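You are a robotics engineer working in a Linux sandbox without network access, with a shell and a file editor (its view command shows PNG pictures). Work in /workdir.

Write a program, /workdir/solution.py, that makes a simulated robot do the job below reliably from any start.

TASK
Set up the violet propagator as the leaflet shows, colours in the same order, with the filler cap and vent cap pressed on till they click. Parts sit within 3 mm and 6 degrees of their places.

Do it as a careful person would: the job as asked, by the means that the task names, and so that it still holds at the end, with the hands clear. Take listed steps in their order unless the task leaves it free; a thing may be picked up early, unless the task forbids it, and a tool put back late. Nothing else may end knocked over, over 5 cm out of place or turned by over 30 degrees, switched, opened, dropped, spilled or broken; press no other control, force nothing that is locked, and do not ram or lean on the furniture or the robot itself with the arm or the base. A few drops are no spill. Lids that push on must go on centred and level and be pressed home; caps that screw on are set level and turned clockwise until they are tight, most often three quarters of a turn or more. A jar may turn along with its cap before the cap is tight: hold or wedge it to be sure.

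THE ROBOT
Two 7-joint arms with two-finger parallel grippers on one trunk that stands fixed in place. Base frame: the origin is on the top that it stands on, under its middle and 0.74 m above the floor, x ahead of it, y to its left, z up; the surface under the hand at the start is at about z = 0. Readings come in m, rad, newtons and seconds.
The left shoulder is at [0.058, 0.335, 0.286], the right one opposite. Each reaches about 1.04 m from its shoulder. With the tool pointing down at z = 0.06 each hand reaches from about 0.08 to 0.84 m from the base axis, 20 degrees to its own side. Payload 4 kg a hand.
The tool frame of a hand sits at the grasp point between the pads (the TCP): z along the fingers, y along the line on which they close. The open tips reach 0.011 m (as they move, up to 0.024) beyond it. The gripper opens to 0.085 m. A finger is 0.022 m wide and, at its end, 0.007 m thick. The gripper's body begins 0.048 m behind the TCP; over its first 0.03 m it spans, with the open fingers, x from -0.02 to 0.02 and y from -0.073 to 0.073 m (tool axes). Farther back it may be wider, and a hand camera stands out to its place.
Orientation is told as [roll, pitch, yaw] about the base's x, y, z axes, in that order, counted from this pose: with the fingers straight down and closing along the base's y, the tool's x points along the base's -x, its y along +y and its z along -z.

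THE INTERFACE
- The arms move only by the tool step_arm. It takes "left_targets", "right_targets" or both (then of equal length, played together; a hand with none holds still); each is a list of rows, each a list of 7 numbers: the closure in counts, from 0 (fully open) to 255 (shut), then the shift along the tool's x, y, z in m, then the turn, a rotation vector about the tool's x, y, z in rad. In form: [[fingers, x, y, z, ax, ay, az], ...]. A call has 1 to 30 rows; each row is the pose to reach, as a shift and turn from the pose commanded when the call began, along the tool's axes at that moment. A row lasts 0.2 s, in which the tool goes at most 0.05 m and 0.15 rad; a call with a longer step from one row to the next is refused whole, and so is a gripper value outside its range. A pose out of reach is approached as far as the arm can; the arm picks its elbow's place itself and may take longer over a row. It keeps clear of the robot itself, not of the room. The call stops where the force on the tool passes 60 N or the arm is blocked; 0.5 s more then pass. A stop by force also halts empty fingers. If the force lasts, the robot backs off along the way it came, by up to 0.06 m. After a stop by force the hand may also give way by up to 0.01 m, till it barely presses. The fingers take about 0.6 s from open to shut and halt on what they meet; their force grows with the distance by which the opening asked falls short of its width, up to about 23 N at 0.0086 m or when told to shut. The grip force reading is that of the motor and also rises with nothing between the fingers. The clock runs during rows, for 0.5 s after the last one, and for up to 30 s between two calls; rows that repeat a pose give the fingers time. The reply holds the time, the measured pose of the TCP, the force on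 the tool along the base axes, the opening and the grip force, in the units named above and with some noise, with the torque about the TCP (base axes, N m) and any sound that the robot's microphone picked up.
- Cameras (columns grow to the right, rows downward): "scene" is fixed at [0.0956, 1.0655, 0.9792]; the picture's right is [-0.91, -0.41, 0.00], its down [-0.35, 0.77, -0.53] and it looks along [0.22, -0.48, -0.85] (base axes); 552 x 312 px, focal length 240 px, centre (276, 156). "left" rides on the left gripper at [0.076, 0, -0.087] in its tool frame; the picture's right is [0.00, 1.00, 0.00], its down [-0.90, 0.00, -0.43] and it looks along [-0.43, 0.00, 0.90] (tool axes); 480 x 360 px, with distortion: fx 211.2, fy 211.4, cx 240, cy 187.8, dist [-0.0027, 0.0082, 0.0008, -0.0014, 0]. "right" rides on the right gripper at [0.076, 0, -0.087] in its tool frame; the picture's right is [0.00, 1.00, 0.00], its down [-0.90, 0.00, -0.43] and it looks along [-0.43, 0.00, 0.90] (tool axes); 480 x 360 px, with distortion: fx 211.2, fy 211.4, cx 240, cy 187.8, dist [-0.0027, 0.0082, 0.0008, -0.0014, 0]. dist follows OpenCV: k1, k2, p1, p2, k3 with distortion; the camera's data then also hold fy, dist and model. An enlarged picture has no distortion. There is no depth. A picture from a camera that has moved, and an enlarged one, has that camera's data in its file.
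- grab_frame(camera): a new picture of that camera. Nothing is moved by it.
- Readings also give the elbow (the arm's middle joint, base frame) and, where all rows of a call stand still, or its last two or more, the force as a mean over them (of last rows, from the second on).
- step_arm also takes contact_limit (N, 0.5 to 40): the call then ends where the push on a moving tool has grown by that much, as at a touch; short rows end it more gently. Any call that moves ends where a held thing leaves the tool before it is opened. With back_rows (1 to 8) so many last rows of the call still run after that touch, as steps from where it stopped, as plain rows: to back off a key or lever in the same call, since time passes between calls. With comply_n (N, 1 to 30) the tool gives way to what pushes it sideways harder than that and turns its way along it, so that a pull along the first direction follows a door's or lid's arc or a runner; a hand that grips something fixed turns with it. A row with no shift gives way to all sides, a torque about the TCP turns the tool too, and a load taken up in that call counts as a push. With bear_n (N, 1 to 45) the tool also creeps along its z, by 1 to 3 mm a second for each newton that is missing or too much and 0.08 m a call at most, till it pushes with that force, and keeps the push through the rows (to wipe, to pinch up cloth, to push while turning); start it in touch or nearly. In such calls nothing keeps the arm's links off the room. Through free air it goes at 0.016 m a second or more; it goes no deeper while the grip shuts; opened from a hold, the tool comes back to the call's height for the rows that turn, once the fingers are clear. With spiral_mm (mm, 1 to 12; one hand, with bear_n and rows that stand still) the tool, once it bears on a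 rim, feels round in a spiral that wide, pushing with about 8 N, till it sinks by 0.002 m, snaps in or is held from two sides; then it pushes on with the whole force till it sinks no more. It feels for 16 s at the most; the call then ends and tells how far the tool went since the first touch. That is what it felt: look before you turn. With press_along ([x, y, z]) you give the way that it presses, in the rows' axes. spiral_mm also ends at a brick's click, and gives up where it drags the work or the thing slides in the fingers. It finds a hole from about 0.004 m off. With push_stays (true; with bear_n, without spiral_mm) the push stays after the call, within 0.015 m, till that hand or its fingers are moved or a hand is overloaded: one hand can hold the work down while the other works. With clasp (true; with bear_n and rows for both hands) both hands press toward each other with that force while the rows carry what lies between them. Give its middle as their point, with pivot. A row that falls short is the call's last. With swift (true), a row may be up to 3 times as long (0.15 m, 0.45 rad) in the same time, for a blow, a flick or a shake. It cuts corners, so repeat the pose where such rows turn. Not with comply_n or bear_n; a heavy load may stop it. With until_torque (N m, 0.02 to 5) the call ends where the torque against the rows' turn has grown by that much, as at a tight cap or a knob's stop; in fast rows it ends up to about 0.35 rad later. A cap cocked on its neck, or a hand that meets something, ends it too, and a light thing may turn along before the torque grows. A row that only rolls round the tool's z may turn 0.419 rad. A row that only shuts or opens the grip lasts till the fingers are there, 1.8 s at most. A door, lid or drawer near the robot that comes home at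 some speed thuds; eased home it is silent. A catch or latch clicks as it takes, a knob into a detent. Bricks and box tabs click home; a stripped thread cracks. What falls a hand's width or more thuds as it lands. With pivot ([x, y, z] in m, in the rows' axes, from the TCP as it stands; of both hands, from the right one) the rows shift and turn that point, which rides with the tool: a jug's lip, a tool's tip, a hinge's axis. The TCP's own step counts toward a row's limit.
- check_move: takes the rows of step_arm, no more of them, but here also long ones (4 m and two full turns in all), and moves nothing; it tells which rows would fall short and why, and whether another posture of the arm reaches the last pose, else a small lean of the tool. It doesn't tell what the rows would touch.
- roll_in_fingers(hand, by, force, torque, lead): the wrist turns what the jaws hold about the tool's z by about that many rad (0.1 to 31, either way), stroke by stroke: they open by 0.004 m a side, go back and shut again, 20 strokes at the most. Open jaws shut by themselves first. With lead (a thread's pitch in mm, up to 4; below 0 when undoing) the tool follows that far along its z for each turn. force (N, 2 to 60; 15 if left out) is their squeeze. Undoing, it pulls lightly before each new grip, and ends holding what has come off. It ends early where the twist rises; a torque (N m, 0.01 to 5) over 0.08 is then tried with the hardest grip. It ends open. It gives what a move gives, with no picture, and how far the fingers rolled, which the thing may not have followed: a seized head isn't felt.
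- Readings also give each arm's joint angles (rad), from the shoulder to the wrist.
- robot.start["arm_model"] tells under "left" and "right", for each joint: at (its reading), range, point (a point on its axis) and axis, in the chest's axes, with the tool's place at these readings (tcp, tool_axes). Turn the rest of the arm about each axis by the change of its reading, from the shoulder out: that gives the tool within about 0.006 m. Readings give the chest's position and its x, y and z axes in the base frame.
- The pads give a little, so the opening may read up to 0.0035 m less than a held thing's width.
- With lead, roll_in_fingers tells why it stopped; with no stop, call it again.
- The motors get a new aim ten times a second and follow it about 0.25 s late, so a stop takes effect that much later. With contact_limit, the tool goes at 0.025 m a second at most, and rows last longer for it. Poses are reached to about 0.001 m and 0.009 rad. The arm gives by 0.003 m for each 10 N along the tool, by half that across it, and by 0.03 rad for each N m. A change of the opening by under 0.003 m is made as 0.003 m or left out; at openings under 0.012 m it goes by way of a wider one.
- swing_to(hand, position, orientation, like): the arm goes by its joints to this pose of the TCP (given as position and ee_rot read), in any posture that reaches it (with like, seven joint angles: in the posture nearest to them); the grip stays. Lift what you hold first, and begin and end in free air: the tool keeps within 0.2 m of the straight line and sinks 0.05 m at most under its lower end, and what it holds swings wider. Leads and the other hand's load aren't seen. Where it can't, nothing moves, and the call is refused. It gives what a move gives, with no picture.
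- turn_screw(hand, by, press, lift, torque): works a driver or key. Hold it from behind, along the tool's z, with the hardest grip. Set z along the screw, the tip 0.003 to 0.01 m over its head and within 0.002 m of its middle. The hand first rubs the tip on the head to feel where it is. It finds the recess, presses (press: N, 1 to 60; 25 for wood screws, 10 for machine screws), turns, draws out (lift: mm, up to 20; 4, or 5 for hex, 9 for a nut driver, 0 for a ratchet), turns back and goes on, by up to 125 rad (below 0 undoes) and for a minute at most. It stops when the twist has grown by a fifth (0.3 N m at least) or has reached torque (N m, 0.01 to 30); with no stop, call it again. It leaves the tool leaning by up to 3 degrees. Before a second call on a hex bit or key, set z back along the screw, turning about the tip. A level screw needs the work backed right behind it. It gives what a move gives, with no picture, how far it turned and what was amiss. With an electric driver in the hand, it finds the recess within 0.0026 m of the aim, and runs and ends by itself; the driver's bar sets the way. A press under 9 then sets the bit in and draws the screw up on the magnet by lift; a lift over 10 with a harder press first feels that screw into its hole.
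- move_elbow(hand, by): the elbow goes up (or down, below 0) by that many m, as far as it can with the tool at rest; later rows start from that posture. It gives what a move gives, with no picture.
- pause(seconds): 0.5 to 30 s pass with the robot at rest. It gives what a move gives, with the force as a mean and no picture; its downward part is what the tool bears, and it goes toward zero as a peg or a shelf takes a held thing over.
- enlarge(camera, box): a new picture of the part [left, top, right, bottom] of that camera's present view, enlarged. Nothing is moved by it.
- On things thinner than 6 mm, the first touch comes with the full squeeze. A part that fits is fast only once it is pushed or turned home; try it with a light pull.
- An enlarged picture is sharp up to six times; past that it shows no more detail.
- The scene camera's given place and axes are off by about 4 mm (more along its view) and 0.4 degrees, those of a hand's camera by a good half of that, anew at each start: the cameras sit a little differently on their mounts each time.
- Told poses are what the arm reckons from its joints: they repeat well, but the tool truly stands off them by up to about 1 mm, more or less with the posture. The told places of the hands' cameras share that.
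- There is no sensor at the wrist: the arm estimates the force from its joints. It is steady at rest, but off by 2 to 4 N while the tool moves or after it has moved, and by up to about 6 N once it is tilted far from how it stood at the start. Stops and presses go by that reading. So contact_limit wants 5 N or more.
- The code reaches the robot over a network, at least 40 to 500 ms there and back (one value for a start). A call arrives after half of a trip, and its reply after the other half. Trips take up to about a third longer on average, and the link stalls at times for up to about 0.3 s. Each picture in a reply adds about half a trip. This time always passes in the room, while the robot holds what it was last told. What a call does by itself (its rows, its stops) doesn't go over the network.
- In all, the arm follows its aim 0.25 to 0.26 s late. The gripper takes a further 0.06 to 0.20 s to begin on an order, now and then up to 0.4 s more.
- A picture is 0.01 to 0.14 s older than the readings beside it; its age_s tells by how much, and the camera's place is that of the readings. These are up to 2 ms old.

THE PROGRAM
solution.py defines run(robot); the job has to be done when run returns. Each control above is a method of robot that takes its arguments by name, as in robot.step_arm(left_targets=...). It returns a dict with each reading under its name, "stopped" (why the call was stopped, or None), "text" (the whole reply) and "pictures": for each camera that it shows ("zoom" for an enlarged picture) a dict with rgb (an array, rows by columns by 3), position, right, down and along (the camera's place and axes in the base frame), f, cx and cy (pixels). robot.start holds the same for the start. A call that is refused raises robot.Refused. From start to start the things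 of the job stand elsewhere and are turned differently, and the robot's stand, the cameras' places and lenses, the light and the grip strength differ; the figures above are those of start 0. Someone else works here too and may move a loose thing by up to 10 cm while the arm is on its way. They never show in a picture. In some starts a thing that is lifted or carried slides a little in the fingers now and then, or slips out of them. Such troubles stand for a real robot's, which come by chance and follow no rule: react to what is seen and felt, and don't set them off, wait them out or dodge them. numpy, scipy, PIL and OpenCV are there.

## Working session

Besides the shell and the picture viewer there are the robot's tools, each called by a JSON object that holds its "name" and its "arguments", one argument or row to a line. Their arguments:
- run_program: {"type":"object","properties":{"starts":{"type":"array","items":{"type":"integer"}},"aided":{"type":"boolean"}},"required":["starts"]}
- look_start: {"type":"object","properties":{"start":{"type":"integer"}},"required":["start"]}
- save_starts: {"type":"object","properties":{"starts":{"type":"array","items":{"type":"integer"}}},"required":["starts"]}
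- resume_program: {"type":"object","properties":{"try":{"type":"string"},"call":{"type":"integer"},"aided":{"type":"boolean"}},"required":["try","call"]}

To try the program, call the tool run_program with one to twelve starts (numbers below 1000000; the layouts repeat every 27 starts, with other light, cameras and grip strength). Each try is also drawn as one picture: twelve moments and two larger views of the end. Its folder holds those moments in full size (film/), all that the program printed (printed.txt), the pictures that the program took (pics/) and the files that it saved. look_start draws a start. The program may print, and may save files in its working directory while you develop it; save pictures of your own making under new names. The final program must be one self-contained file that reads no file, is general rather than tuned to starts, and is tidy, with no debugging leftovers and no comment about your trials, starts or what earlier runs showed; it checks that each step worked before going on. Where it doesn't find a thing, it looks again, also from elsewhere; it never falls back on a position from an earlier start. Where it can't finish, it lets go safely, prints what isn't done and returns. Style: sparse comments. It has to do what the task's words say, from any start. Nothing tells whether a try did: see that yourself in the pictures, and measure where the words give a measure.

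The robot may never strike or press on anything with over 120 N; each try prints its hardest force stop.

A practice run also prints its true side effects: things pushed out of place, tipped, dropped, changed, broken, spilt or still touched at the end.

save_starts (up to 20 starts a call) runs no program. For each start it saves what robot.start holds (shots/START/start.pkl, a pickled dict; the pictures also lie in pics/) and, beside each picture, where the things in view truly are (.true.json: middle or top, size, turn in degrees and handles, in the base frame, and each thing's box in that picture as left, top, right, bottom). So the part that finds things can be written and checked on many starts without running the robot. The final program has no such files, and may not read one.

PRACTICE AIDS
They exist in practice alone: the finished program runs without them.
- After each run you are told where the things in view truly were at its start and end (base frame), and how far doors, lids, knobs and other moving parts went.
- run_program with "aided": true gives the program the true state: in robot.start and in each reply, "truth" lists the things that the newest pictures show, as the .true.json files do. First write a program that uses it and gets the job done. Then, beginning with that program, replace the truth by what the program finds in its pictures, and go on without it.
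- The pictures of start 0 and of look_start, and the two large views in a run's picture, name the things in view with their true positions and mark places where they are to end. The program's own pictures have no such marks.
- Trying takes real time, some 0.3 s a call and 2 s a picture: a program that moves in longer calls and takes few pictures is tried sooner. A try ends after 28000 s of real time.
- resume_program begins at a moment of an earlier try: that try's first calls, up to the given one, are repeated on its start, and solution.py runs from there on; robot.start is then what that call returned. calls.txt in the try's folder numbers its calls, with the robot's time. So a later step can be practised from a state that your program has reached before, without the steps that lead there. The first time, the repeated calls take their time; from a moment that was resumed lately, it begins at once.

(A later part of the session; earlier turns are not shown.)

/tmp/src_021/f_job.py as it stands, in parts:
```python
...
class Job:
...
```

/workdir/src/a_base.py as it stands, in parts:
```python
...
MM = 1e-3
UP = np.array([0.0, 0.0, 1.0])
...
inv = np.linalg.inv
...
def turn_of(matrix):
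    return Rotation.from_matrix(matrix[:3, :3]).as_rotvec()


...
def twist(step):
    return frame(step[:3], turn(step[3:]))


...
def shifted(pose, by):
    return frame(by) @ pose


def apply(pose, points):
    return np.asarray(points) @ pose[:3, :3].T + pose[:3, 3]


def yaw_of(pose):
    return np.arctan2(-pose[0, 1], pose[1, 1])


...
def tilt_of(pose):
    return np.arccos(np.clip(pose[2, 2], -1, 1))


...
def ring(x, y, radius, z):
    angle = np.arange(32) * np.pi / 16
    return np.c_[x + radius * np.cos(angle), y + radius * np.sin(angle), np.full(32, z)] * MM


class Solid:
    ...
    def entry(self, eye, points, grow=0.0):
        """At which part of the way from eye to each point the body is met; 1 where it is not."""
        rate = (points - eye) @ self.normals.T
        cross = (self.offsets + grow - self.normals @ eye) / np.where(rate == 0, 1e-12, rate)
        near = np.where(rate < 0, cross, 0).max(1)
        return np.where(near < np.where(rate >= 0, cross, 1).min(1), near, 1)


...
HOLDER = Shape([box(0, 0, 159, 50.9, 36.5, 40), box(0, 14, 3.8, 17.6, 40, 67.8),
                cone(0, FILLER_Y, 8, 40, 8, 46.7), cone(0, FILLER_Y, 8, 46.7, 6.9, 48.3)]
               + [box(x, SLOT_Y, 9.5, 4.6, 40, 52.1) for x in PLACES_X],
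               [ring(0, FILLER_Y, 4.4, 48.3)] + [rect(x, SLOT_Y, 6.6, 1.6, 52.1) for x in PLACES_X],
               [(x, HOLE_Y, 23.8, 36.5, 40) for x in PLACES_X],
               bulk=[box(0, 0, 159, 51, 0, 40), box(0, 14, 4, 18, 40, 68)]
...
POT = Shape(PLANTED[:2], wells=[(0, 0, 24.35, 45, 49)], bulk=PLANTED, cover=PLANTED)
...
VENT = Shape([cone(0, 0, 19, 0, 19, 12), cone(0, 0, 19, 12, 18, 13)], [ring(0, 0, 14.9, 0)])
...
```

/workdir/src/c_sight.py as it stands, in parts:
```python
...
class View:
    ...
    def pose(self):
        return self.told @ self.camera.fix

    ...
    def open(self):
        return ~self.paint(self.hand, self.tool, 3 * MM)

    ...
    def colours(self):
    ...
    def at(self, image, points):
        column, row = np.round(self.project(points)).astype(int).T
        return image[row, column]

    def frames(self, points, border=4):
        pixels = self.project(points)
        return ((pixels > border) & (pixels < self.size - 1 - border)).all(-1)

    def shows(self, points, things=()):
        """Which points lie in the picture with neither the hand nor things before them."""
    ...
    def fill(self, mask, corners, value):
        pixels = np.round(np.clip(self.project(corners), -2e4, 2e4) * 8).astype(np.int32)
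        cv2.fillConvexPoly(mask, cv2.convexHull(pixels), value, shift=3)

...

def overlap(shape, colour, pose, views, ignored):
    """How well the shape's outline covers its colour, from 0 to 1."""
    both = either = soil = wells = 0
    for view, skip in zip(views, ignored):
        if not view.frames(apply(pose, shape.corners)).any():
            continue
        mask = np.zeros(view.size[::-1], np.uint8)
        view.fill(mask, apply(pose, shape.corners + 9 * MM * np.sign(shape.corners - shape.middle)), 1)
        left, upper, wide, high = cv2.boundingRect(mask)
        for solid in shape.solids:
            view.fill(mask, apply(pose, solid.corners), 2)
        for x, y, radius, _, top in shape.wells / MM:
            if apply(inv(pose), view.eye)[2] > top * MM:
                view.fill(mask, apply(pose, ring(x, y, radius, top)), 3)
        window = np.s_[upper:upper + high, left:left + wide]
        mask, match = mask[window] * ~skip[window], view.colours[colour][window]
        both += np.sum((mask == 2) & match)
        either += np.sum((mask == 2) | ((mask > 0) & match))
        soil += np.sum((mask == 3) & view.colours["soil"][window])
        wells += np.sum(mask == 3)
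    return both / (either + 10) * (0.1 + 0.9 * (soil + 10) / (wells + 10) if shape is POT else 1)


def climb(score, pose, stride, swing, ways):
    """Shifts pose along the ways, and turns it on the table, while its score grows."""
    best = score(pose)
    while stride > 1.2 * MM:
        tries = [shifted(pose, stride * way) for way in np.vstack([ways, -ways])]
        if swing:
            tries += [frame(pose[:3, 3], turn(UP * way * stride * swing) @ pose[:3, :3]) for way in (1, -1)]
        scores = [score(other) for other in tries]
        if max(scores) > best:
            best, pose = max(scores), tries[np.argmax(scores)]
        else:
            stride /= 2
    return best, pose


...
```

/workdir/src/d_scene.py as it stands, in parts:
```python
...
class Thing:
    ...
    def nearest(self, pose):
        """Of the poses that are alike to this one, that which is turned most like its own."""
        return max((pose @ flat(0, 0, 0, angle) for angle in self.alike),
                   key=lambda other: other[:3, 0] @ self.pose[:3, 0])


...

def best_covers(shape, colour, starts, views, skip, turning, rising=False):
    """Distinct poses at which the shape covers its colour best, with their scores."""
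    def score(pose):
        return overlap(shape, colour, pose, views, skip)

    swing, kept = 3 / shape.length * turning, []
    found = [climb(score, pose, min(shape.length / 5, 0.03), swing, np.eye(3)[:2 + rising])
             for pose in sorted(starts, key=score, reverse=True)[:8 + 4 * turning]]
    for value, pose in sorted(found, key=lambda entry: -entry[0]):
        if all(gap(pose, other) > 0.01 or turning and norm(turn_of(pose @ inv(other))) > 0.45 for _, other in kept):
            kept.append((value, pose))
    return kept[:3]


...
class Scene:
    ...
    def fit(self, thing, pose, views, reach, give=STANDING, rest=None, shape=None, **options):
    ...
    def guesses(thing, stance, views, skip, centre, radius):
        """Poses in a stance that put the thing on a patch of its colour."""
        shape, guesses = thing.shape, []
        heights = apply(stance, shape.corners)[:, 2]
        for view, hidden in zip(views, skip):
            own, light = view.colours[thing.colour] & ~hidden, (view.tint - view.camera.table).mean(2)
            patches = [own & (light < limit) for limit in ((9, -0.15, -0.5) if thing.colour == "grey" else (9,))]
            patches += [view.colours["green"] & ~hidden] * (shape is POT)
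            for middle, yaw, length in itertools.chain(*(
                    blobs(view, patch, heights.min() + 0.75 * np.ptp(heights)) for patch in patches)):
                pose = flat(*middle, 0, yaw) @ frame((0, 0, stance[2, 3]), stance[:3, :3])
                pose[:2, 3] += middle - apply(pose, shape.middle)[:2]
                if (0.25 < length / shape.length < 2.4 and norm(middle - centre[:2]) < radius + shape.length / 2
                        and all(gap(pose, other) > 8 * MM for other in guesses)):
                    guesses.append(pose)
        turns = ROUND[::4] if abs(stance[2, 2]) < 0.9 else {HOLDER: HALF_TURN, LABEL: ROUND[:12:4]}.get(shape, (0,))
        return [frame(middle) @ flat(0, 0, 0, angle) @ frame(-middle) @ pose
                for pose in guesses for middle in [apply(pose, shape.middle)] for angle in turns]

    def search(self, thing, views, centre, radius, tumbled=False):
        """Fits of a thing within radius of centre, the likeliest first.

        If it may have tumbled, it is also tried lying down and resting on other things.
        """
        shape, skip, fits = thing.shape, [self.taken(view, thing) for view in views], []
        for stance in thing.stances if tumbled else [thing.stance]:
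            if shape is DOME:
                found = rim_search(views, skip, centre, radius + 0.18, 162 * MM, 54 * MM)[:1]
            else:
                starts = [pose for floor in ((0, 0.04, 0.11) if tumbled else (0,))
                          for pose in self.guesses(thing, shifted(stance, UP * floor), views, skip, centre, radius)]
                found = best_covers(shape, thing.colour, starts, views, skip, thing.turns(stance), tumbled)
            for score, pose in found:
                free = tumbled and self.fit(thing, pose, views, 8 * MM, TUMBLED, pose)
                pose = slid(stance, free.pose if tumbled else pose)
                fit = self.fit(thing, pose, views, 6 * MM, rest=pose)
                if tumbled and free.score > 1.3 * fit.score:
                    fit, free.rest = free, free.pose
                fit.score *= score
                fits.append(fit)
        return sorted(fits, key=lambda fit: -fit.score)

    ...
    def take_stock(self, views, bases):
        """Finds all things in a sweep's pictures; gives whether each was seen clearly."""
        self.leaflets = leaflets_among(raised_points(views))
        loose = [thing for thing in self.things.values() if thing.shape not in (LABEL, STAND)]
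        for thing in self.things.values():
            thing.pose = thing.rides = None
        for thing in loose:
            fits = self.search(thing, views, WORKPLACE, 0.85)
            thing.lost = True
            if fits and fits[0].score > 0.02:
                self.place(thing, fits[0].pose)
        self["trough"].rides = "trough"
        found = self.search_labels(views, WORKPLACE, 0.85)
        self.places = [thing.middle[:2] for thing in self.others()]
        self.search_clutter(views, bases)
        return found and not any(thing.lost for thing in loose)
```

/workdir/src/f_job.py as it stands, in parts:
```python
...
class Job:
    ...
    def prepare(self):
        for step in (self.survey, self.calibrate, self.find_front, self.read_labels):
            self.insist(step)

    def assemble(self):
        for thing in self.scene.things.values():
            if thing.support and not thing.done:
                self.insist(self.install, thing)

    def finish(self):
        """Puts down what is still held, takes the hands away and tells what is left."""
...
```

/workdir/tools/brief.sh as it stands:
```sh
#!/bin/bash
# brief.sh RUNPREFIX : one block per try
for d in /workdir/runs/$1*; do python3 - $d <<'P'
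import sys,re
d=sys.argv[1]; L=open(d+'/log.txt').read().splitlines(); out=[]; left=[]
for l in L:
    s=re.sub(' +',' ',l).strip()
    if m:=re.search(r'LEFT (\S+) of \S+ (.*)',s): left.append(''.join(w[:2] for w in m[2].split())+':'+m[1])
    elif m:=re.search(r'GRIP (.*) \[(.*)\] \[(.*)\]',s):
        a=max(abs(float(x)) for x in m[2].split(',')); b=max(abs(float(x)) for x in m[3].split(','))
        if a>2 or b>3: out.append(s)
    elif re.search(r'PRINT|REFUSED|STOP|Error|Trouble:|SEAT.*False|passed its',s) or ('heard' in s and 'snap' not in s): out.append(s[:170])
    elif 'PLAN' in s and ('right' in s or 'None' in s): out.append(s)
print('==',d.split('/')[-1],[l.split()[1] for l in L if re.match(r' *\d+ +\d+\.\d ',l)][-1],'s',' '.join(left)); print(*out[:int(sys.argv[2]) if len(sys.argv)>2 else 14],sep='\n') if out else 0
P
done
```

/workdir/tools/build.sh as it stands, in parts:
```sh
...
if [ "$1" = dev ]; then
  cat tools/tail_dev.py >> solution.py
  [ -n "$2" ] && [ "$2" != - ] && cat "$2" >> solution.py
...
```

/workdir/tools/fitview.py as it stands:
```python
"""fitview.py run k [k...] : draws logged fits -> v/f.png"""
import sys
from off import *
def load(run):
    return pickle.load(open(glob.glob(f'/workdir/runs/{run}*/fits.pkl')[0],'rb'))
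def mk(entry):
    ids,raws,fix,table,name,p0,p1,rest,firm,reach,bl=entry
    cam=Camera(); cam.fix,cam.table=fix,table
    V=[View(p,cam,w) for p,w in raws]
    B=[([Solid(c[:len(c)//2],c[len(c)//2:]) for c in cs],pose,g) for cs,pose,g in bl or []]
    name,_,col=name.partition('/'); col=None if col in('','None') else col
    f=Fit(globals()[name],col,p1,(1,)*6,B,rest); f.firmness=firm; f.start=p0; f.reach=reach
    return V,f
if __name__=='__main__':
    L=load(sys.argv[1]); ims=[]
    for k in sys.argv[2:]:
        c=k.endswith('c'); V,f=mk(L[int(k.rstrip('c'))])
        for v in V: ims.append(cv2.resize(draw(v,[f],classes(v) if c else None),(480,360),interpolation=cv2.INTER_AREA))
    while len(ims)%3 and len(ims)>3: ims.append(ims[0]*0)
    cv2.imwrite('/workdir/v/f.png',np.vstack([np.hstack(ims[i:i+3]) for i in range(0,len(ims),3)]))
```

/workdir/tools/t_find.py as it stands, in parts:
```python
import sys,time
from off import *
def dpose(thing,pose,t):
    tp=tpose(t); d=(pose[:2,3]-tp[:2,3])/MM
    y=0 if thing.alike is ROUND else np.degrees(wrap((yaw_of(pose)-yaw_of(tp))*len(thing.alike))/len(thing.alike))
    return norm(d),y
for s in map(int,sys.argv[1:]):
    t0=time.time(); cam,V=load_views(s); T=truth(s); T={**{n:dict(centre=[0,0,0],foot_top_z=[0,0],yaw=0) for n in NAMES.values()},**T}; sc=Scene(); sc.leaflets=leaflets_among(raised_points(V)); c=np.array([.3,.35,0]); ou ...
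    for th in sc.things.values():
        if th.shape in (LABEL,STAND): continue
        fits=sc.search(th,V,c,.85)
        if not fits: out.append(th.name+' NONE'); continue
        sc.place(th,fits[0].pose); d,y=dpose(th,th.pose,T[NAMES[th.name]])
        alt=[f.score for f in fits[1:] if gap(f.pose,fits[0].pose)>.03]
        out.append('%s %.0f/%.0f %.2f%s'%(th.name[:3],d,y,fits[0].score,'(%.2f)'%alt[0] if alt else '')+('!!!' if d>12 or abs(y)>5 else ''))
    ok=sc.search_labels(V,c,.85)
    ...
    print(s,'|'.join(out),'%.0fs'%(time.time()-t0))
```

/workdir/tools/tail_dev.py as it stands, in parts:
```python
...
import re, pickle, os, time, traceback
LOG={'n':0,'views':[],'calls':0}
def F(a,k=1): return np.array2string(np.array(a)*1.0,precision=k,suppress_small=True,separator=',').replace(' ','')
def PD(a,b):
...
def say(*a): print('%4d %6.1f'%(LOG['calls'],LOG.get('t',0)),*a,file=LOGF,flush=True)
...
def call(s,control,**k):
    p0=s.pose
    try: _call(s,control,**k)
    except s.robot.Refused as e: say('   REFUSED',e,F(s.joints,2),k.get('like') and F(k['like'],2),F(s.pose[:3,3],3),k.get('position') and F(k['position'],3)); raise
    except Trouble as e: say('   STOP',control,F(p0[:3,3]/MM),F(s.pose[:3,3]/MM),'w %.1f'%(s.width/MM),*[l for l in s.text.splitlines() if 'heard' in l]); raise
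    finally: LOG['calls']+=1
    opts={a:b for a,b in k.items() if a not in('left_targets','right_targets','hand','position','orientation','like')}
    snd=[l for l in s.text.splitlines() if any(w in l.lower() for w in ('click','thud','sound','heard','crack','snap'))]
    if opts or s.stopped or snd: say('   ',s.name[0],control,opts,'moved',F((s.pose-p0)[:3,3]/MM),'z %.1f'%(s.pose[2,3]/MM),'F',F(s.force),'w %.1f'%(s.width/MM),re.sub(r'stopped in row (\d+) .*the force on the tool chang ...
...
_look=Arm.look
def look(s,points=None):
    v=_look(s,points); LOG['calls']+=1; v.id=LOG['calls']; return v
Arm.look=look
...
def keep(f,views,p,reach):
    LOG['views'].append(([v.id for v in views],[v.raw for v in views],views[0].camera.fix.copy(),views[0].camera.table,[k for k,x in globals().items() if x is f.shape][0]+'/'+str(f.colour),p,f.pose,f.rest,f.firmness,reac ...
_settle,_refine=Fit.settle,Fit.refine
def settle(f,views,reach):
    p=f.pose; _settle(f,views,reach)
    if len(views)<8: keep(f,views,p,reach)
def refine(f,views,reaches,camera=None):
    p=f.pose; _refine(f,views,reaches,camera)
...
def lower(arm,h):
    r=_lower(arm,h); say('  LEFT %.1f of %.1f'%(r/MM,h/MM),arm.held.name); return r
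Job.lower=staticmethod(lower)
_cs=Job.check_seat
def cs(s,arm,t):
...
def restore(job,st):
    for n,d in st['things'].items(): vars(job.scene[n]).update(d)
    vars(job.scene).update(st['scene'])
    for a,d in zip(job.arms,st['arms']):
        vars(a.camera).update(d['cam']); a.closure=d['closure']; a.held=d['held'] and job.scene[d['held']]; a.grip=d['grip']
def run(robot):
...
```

View /workdir/v/f.png

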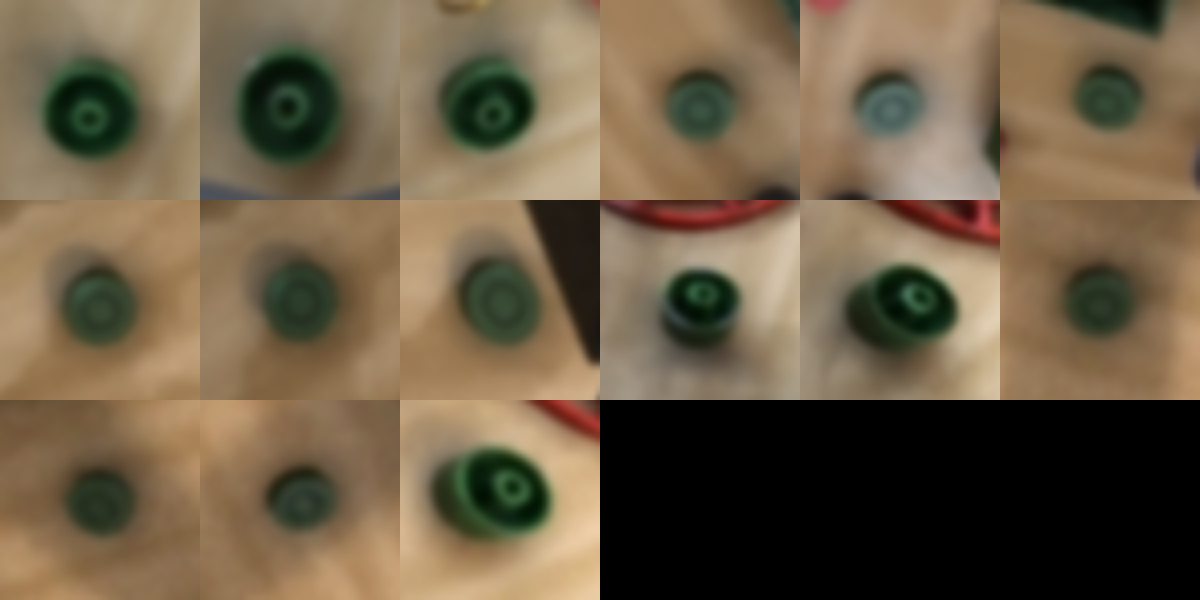

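```bash
cd /workdir; python3 - <<'P'
def sub(s,a,b,n=1):
    assert s.count(a)==n,(a,s.count(a))
    return s.replace(a,b)
def between(s,a,b,new):
    i=s.index(a); j=s.index(b,i) if b else len(s)
    return s[:i]+new+s[j:]
p='src/c_sight.py'; s=open(p).read()
s=between(s,'def overlap(','def climb(','''def overlap(shape, colour, pose, views, ignored):
    """How well the shape's outline covers its colour, and no more than that, from 0 to 1."""
    areas, own, soil = np.zeros((3, 4))
    for view, skip in zip(views, ignored):
        if not view.frames(apply(pose, shape.corners)).any():
            continue
        # Zones: 1 round the shape, 2 on it, 3 in its wells.
        zones = np.zeros(view.size[::-1], np.uint8)
        view.fill(zones, apply(pose, shape.corners + 9 * MM * np.sign(shape.corners - shape.middle)), 1)
        left, upper, wide, high = cv2.boundingRect(zones)
        for solid in shape.solids:
            view.fill(zones, apply(pose, solid.corners), 2)
        for x, y, radius, _, top in shape.wells / MM:
            if apply(inv(pose), view.eye)[2] > top * MM:
                view.fill(zones, apply(pose, ring(x, y, radius, top)), 3)
        window = np.s_[upper:upper + high, left:left + wide]
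        zones = zones[window] * ~skip[window]
        areas += np.bincount(zones.ravel(), minlength=4)
        own += np.bincount(zones[view.colours[colour][window]], minlength=4)
        soil += np.bincount(zones[view.colours["soil"][window]], minlength=4)
    planted = 0.1 + 0.9 * min(1, 1.5 * (soil[3] + 10) / (areas[3] + 10)) if shape is POT else 1
    return own[2] / (areas[2] + own[1] + own[3] + 10) * (1 - 0.8 * (own[1] / (areas[1] + 1)) ** 2) * planted


''')
open(p,'w').write(s)
p='src/d_scene.py'; s=open(p).read()
s=sub(s,"heights.min() + 0.75 * np.ptp(heights)","heights.min() + (0.1 if shape is HOLDER else 0.75) * np.ptp(heights)")
s=sub(s,'''def best_covers(''','''def plainness(fit, views):
    """How evenly a round shape's top is shaded, from 0 to 1."""
    top = apply(fit.pose, np.vstack([ring(0, 0, part * fit.shape.high[0] / MM, fit.shape.high[2] / MM)
                                     for part in (0.2, 0.4, 0.6, 0.8)]))
    spreads = [view.at(view.tint[..., 1], top).std() for view in views if view.shows(top).all()]
    return 1 / (1 + (np.median(spreads or [0.2]) / 0.2) ** 4)


def best_covers(''')
s=sub(s,'''                fit.score *= score
''','''                fit.score *= score * (plainness(fit, views) if shape is VENT and stance is thing.upright else 1)
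''')
open(p,'w').write(s)
P
cd tools; (python3 t_find.py 115 116 117 118 119 121 0 4 5 > /tmp/a.txt &  python3 t_find.py 6 7 9 12 16 21 23 24 25 > /tmp/b.txt; wait); cat /tmp/a.txt /tmp/b.txt | cut -c1-200 | sed -E 's/ [0-9]+\/-?[0-9] / /g; s/\(0.00\)//g; s/0\././g'
```

```text
115 tro .42(.06)|hol .43(.05)|pin .17(.02)|blu .22|yel .17|pur .17|fil .29(.04)|dom .32|ven .58|lab [2, 2, 2, 2] 43s
116 tro .31(.02)|hol .42(.05)|pin .16(.02)|blu .24|yel .08|pur .13|fil .42|dom .27|ven .33|lab [5, 5, 5, 5] 40s
117 tro .22|hol .18|pin .06(.01)|blu .09|yel .04|pur .13|fil .43(.03)|dom .23|ven .19|lab [3, 158, 3, 3] 34s
118 tro .30(.03)|hol .31|pin .05(.02)|blu .07|yel .03(.01)|pur .15|fil .38(.06)|dom .18|ven .41|lab [2, 1, 2, 1] 37s
119 tro .17(.08)|hol .24(.02)|pin .08(.01)|blu .07|yel .07|pur .06|fil .29(.02)|dom .34|ven .22|lab [1, 1, 2, 1] 45s
121 tro .34(.04)|hol .35|pin .19(.02)|blu .22|yel .03(.01)|pur .18|fil .52(.01)|dom .32|ven .37|lab [3, 1, 3, 1] 40s
0 tro .27(.01)|hol .17|pin .09|blu .17|yel .06(.01)|pur .11|fil .41(.01)|dom .25|ven .20|lab [1, 1, 0, 2] 37s
4 tro .26|hol .22|pin .19(.02)|blu .12|yel .05|pur .34|fil .40(.04)|dom .11|ven .38|lab [1, 2, 2, 2] 37s
5 tro .27|hol .30(.01)|pin .08(.02)|blu .15(.01)|yel .10|pur .21|fil .50(.03)|dom .34|ven .43|lab [5, 5, 4, 5] 28s
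6 tro .17(.01)|hol .29|pin .11(.02)|blu .14|yel .02|pur .15|fil .37(.02)|dom .18|ven .39(.01)|lab [7, 9, 6, 7] 35s
7 tro .36(.04)|hol .35(.04)|pin .13(.01)|blu .15|yel .10|pur .19|fil .20(.03)|dom .28|ven .39|lab [2, 1, 2, 3] 37s
9 tro .17(.01)|hol .09|pin .13(.01)|blu .10|yel .03|pur .12|fil .08(.02)|dom .09|ven .10(.01)|lab [3, 3, 3, 4] 37s
12 tro .33(.06)|hol .42(.02)|pin .23|blu .23|yel .17(.01)|pur .36|fil .42|dom .32|ven .29|lab [231, 266, 246, 223] 30s
16 tro .58(.03)|hol .43|pin .14|blu .38(.01)|yel .14|pur .43|fil .60(.01)|dom .48|ven .41|lab [1, 1, 2, 3] 39s
21 tro .29|hol .23(.04)|pin .15(.02)|blu .23|yel .05(.01)|pur .10|fil .20|dom .23|ven .25|lab [3, 160, 4, 2] 33s
23 tro .37(.03)|hol .34|pin .10|blu .20(.01)|yel .13|pur .19|fil .35|dom .37|ven .37|lab [2, 2, 3, 3] 34s
24 tro .24(.02)|hol .38|pin .14(.01)|blu .05|yel .07|pur .12|fil .34(.06)!!!|dom .29|ven .30|lab [1, 3, 1, 4] 43s
25 tro .40(.04)|hol .43|pin .20(.01)|blu .34|yel .08|pur .27|fil .30(.03)|dom .40|ven .48|lab [1, 0, 1, 1] 40s
```

```bash
cd /workdir; sed -i 's/fits\[0\].score > 0.02:/fits[0].score > 0.015:/' src/d_scene.py; python3 - <<'P'
def sub(s,a,b,n=1):
    assert s.count(a)==n,(a,s.count(a))
    return s.replace(a,b)
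def between(s,a,b,new):
    i=s.index(a); j=s.index(b,i) if b else len(s)
    return s[:i]+new+s[j:]
p='tools/tail_dev.py'; s=open(p).read()
s=sub(s,"def look(s,points=None):\n    v=_look(s,points)","def look(s,*a,**k):\n    v=_look(s,*a,**k)")
s=sub(s,"say('   STOP',control,","say('   STOP',control,(s.stopped or '')[-130:-45],")
s=sub(s,"arm.held.name); return r","arm.held.name if arm.held else 'tips'); return r")
s=sub(s,"f.blockers and [([x.corners for x in b[0]],b[1],b[2]) for b in f.blockers]))","f.blockers and [([x.corners for x in b[0]],b[1],b[2]) for b in f.blockers]))\n    LOG['pivots'].append(f.pivot)")
s=sub(s,"'calls':0}","'calls':0,'pivots':[],'quiet':0}")
s=sub(s,"    if len(views)<8:\n        rel","    if len(views)<8 and not LOG['quiet']:\n        rel")
s=between(s,"_cs=Job.check_seat",None,'''def quiet(name):
    old=getattr(Scene,name)
    def new(s,thing,*a,**k):
        LOG['quiet']+=1; n0=len(LOG['views'])
        try: r=old(s,thing,*a,**k)
        finally: LOG['quiet']-=1
        if not LOG['quiet']:
            def no(f): return next((i for i in range(n0,len(LOG['views'])) if LOG['views'][i][6] is f.pose),-1)
            for f in (r[:2] if isinstance(r,list) else [r]):
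                say('  %s#%d'%(name,no(f)),thing.name,'score %.2f sup %.2f col %.2f'%(f.score,f.support,f.share),'at',F(f.pose[:3,3]/MM),'%.1f'%np.degrees(yaw_of(f.pose)),'tilt %.0f'%np.degrees(tilt_of(f.pose)),*(['chg',PD(thing.pose,thing.nearest(f.pose))] if name=='measure' else ['free'*(f.rest is f.pose)]))
        return r
    setattr(Scene,name,new)
quiet('search'); quiet('measure')
_cs=Job.seated
def cs(s,arm,t):
    r=_cs(s,arm,t); say('  SEAT',t.name,r); return r
Job.seated=cs
_cg=Job.check_grip
def cg(s,arm,*a):
    g=arm.grip; _cg(s,arm,*a); d=arm.grip@inv(g); p=arm.held.hold.point; say('  GRIP',arm.held.name,F((apply(arm.grip,p)-apply(g,p))/MM),F(np.degrees(turn_of(d))))
Job.check_grip=cg
_sweep=Job.sweep
def sweep(s):
    V=_sweep(s); say('SWEEP',len(V))
    if not os.path.exists('survey.pkl'): pickle.dump((s.left.robot.start.get('arm_model'),None,[v.raw[0] for v in V]),open('survey.pkl','wb'))
    return V
Job.sweep=sweep
_plan=Job.plan
def plan(s,thing):
    t=time.process_time(); p=_plan(s,thing); h=thing.pose@p[2]
    say('PLAN',thing.name,p[0].name,'hold',[x is p[1] for x in thing.holds].index(True),'yaw %.0f'%np.degrees(yaw_of(h)),'pitch %.0f'%np.degrees(np.arcsin(h[2,0])),'inpart %.0f'%(180-np.degrees(tilt_of(p[2]))),'%.1fs'%(time.process_time()-t))
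    return p
Job.plan=plan
def wrap_state(name):
    old=getattr(Job,name)
    def new(s,*a,**k):
        if name in('seek','put_down'): say(name.upper(),getattr(a[0],'name',''))
        r=old(s,*a,**k)
        st=dict(things={n:{k:getattr(t,k) for k in ('pose','rides','stance','held','done','lost')} for n,t in s.scene.things.items()},holds={n:[x is t.hold for x in t.holds].index(True) for n,t in s.scene.things.items() if t.hold},scene={k:getattr(s.scene,k) for k in ('leaflets','clutter','visited','places')},
            arms=[dict(cam=vars(a.camera),closure=a.closure,held=a.held and a.held.name,grip=a.grip,joints=a.joints,width=a.width) for a in s.arms],model=s.left.robot.start.get('arm_model'))
        pickle.dump(st,open('state%03d.pkl'%LOG['calls'],'wb')); say('STATE after',name,*[x.name for x in a if isinstance(x,Thing)])
        if name=='take' and DROPS.get(a[0].name): fumble(r,DROPS[a[0].name].pop(0))
        return r
    setattr(Job,name,new)
DROPS={}
def fumble(arm,how):
    """(dx,dy,dz,turn about tool y): moves by that in world axes and opens at 2/3 of the way"""
    d=inv(arm.pose)@shifted(arm.pose,np.array(how[:3]))@twist((0,0,0,0,how[3],0)); way=np.r_[d[:3,3],turn_of(d)]; n=max(5,int(abs(how[3])/.12)+1)
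    rows=[[255 if k<n-1 else 0,*map(float,way*k/n)] for k in range(1,n+1)]+[[0,*map(float,way)]]*2+[[255,*map(float,way)]]*4
    say('FUMBLE',arm.held.name,how); arm.call('step_arm',left_targets=rows)
for _n in ('prepare','take','set_in','seek','put_down'): wrap_state(_n)
def restore(job,st):
    for n,d in st['things'].items():
        t=job.scene[n]; vars(t).update(d)
        if np.allclose(t.stance,t.upright): t.stance=t.upright
    for n,k in st['holds'].items(): job.scene[n].hold=job.scene[n].holds[k]
    vars(job.scene).update(st['scene'])
    for a,d in zip(job.arms,st['arms']):
        vars(a.camera).update(d['cam']); a.closure=d['closure']; a.held=d['held'] and job.scene[d['held']]; a.grip=d['grip']
def run(robot):
    try:
        if RESUME: robot.start.setdefault('arm_model',RESUME['model']); LOG['calls']=RESUME['calls']
        job=Job(robot)
        if RESUME: restore(job,RESUME)
        else: job.prepare()
        try: MAIN(job)
        except Trouble as e: say('GAVE UP',e)
        job.finish()
    except Exception: say(traceback.format_exc()); _print(traceback.format_exc()[-160:])
    pickle.dump([v+(p,) for v,p in zip(LOG['views'],LOG['pivots'])],open('fits.pkl','wb'))
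RESUME=None
def MAIN(job): job.assemble()
''')
open(p,'w').write(s)
p='tools/fitview.py'; s=open(p).read()
s=sub(s,"reach,bl=entry","reach,bl=entry[:11]"); s=sub(s,"(1,)*6,B,rest)","(1,)*6,B,rest,None,*entry[11:])")
open(p,'w').write(s)
p='tools/state.py'; s=open(p).read()
s=sub(s,"    vars(job.scene).update(st['scene'])\n","    vars(job.scene).update(st['scene'])\n    for n,k in st.get('holds',{}).items(): job.scene[n].hold=job.scene[n].holds[k]\n")
open(p,'w').write(s)
p='tools/brief.sh'; s=open(p).read()
s=sub(s,"PRINT|REFUSED|STOP|Error|Trouble:|SEAT.*False|passed its","PRINT [^T]|PRINT Tr|REFUSED|STOP|Error|Trouble:|SEAT.*False|passed its|GAVE|PUT_DOWN|FUMBLE")
s=sub(s,"('right' in s or 'None' in s)","('right' in s or 'hold 1' in s)")
open(p,'w').write(s)
P
cat tools/t_plan.py; ls shots | tr '\n' ' '
```

```text
exec(open('/workdir/tools/off.py').read())
import time
class R: pass
def world(s):
    r=R(); r.start=pickle.load(open(f'/workdir/shots/{s}/start.pkl','rb')); J=Job(r); T=truth(s); S=J.scene
    for k,n in NAMES.items():
        if n in T: S.place(S[k],tpose(T[n]))
    if s==12:
        st=tpose(T['label stand']) if 'label stand' in T else tpose([t for n,t in T.items() if 'stand' in n][0])
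        for c,x in zip(('blue','purple','pink','yellow'),STAND_X): S[c+' label'].pose=st@flat(x*MM,0,8*MM)
    if S['filler cap'].pose is None: S['filler cap'].pose=flat(.13,.2)
    a,b=S['blue label'].pose,S['yellow label'].pose; S['stand'].pose=flat(*((a+b)/2)[:2,3],0,yaw_of(a))
    if 'propagator leaflet' in T: S.leaflets=[(tpose(T['propagator leaflet'])@flat(0,-.0965),.215)]
    else: S.leaflets=[(flat(T['water trough']['centre'][0]+(.09 if abs(T['water trough']['yaw']+90)<20 else .2),T['water trough']['centre'][1],0,-np.pi/2),.215)]
    if 'hanger hook' in T: S.clutter=[np.array(T['hanger hook']['centre'][:2])+d for d in ((.01,0),(-.01,0),(0,.01),(0,-.01))]
    for b in np.radians([95,63,31,-1,-30,-58]): S.visited.append(apply(tool(J.arms[0].kin.around(b,.31,.36),b+np.pi,.05),hand_points(85)[::50])[:,:2])
    for a in J.arms: a.pose=J.parking(a); a.joints=a.kin.posture(a.pose)
    return J
def jump(a,room,goal):
    rise,kn=room.route(goal); a.pose=goal; a.joints=a.kin.posture(goal); return rise,len(kn)
if __name__=='__main__':
  for s in map(int,sys.argv[1:]):
    J=world(s); S=J.scene; out=[]; t0=time.time()
    for th in S.things.values():
        if not th.support: continue
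        p=J.plan(th,S.seat(th))
        if not p: out.append(th.name+':NONE'); th.pose=S.seat(th); continue
        a,g=p; o=J.other(a); o.pose=J.parking(o); o.joints=o.kin.posture(o.pose)
        pitch=np.arcsin(-g[2,0]) if 0 else np.arcsin(g[2,0])
        txt=f'{th.name[:2]}{th.name.split()[-1][0]}:{a.name[0].upper() if a.name=="right" else ""}{pitch:.2f}'.replace('0.00','0').replace('-0 ','0')
        try:
            a.width=th.width*MM+.014; c1=J.room(a,th).rate(th.pose@g,[th.width*MM+.006],0)[0]
            jump(a,J.room(a),shifted(th.pose@g,UP*J.overhead(th)))
            a.held,a.grip=th,inv(g); a.width=th.width*MM; a.pose=shifted(th.pose@g,UP*.035); a.joints=a.kin.posture(a.pose,0)
            room=J.room(a); c2,q,t=min(J.options(room,th,S.seat(th),g,th.clear*MM),key=lambda e:e[0]+.15*abs(e[1][6]-a.joints[6]))
            jump(a,room,shifted(t,UP*th.clear*MM))
            if c1>1.1 or c2>1.1: txt+=f'({c1:.1f},{c2:.1f})'
        except Trouble as e: txt+='!'+str(e)
        a.held=None; th.pose=S.seat(th); out.append(txt)
    print(s,*[o for o in out if len(o)>9 or 'R' in o or o[:2]=='do'],'%.0fs'%(time.time()-t0),flush=True)
0 1 10 11 12 13 14 15 16 17 18 19 2 20 21 22 23 24 25 27 28 29 3 30 31 32 33 34 35 36 37 38 4 5 6 7 8 9 
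```

```bash
cd /workdir; ls; wc -l src/*.py tools/*; cat tools/build.sh
```

```text
pics
runs
shots
solution.py
src
start0
tools
v
   287 src/a_base.py
   166 src/b_arm.py
   292 src/c_sight.py
   408 src/d_scene.py
   154 src/e_room.py
   487 src/f_job.py
    16 tools/brief.sh
    14 tools/build.sh
    93 tools/eng.py
    19 tools/fit_holder.py
    46 tools/fit_rest.py
    20 tools/fitview.py
    33 tools/holder.pkl
    64 tools/lib0.py
    91 tools/lib1.py
    14 tools/mont.py
    29 tools/off.py
    19 tools/pic.py
     3 tools/seg.sh
     9 tools/show_survey.py
    26 tools/state.py
    36 tools/stats.py
    24 tools/t.py
    18 tools/t_find.py
    17 tools/t_margin.py
    40 tools/t_plan.py
    26 tools/t_refit.py
    20 tools/t_stand.py
    20 tools/t_why.py
   131 tools/tail_dev.py
    21 tools/tail_survey.py
     6 tools/truth.py
  2649 total
#!/bin/bash
# build.sh final | dev [main.py] [state.pkl]
cd /workdir
cat src/[a-f]_*.py > solution.py
if [ "$1" = dev ]; then
  cat tools/tail_dev.py >> solution.py
  [ -n "$2" ] && [ "$2" != - ] && cat "$2" >> solution.py
  [ -n "$3" ] && python3 - "$3" >> solution.py <<'P'
import sys,base64,re
f=sys.argv[1]
print("import base64\nRESUME=pickle.loads(base64.b64decode(%r)); RESUME['calls']=%d"%(base64.b64encode(open(f,'rb').read()).decode(),int(re.findall(r'state(\d+)',f)[0])))
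P
fi
python3 -c "import ast;ast.parse(open('solution.py').read())" && wc -l solution.py
```

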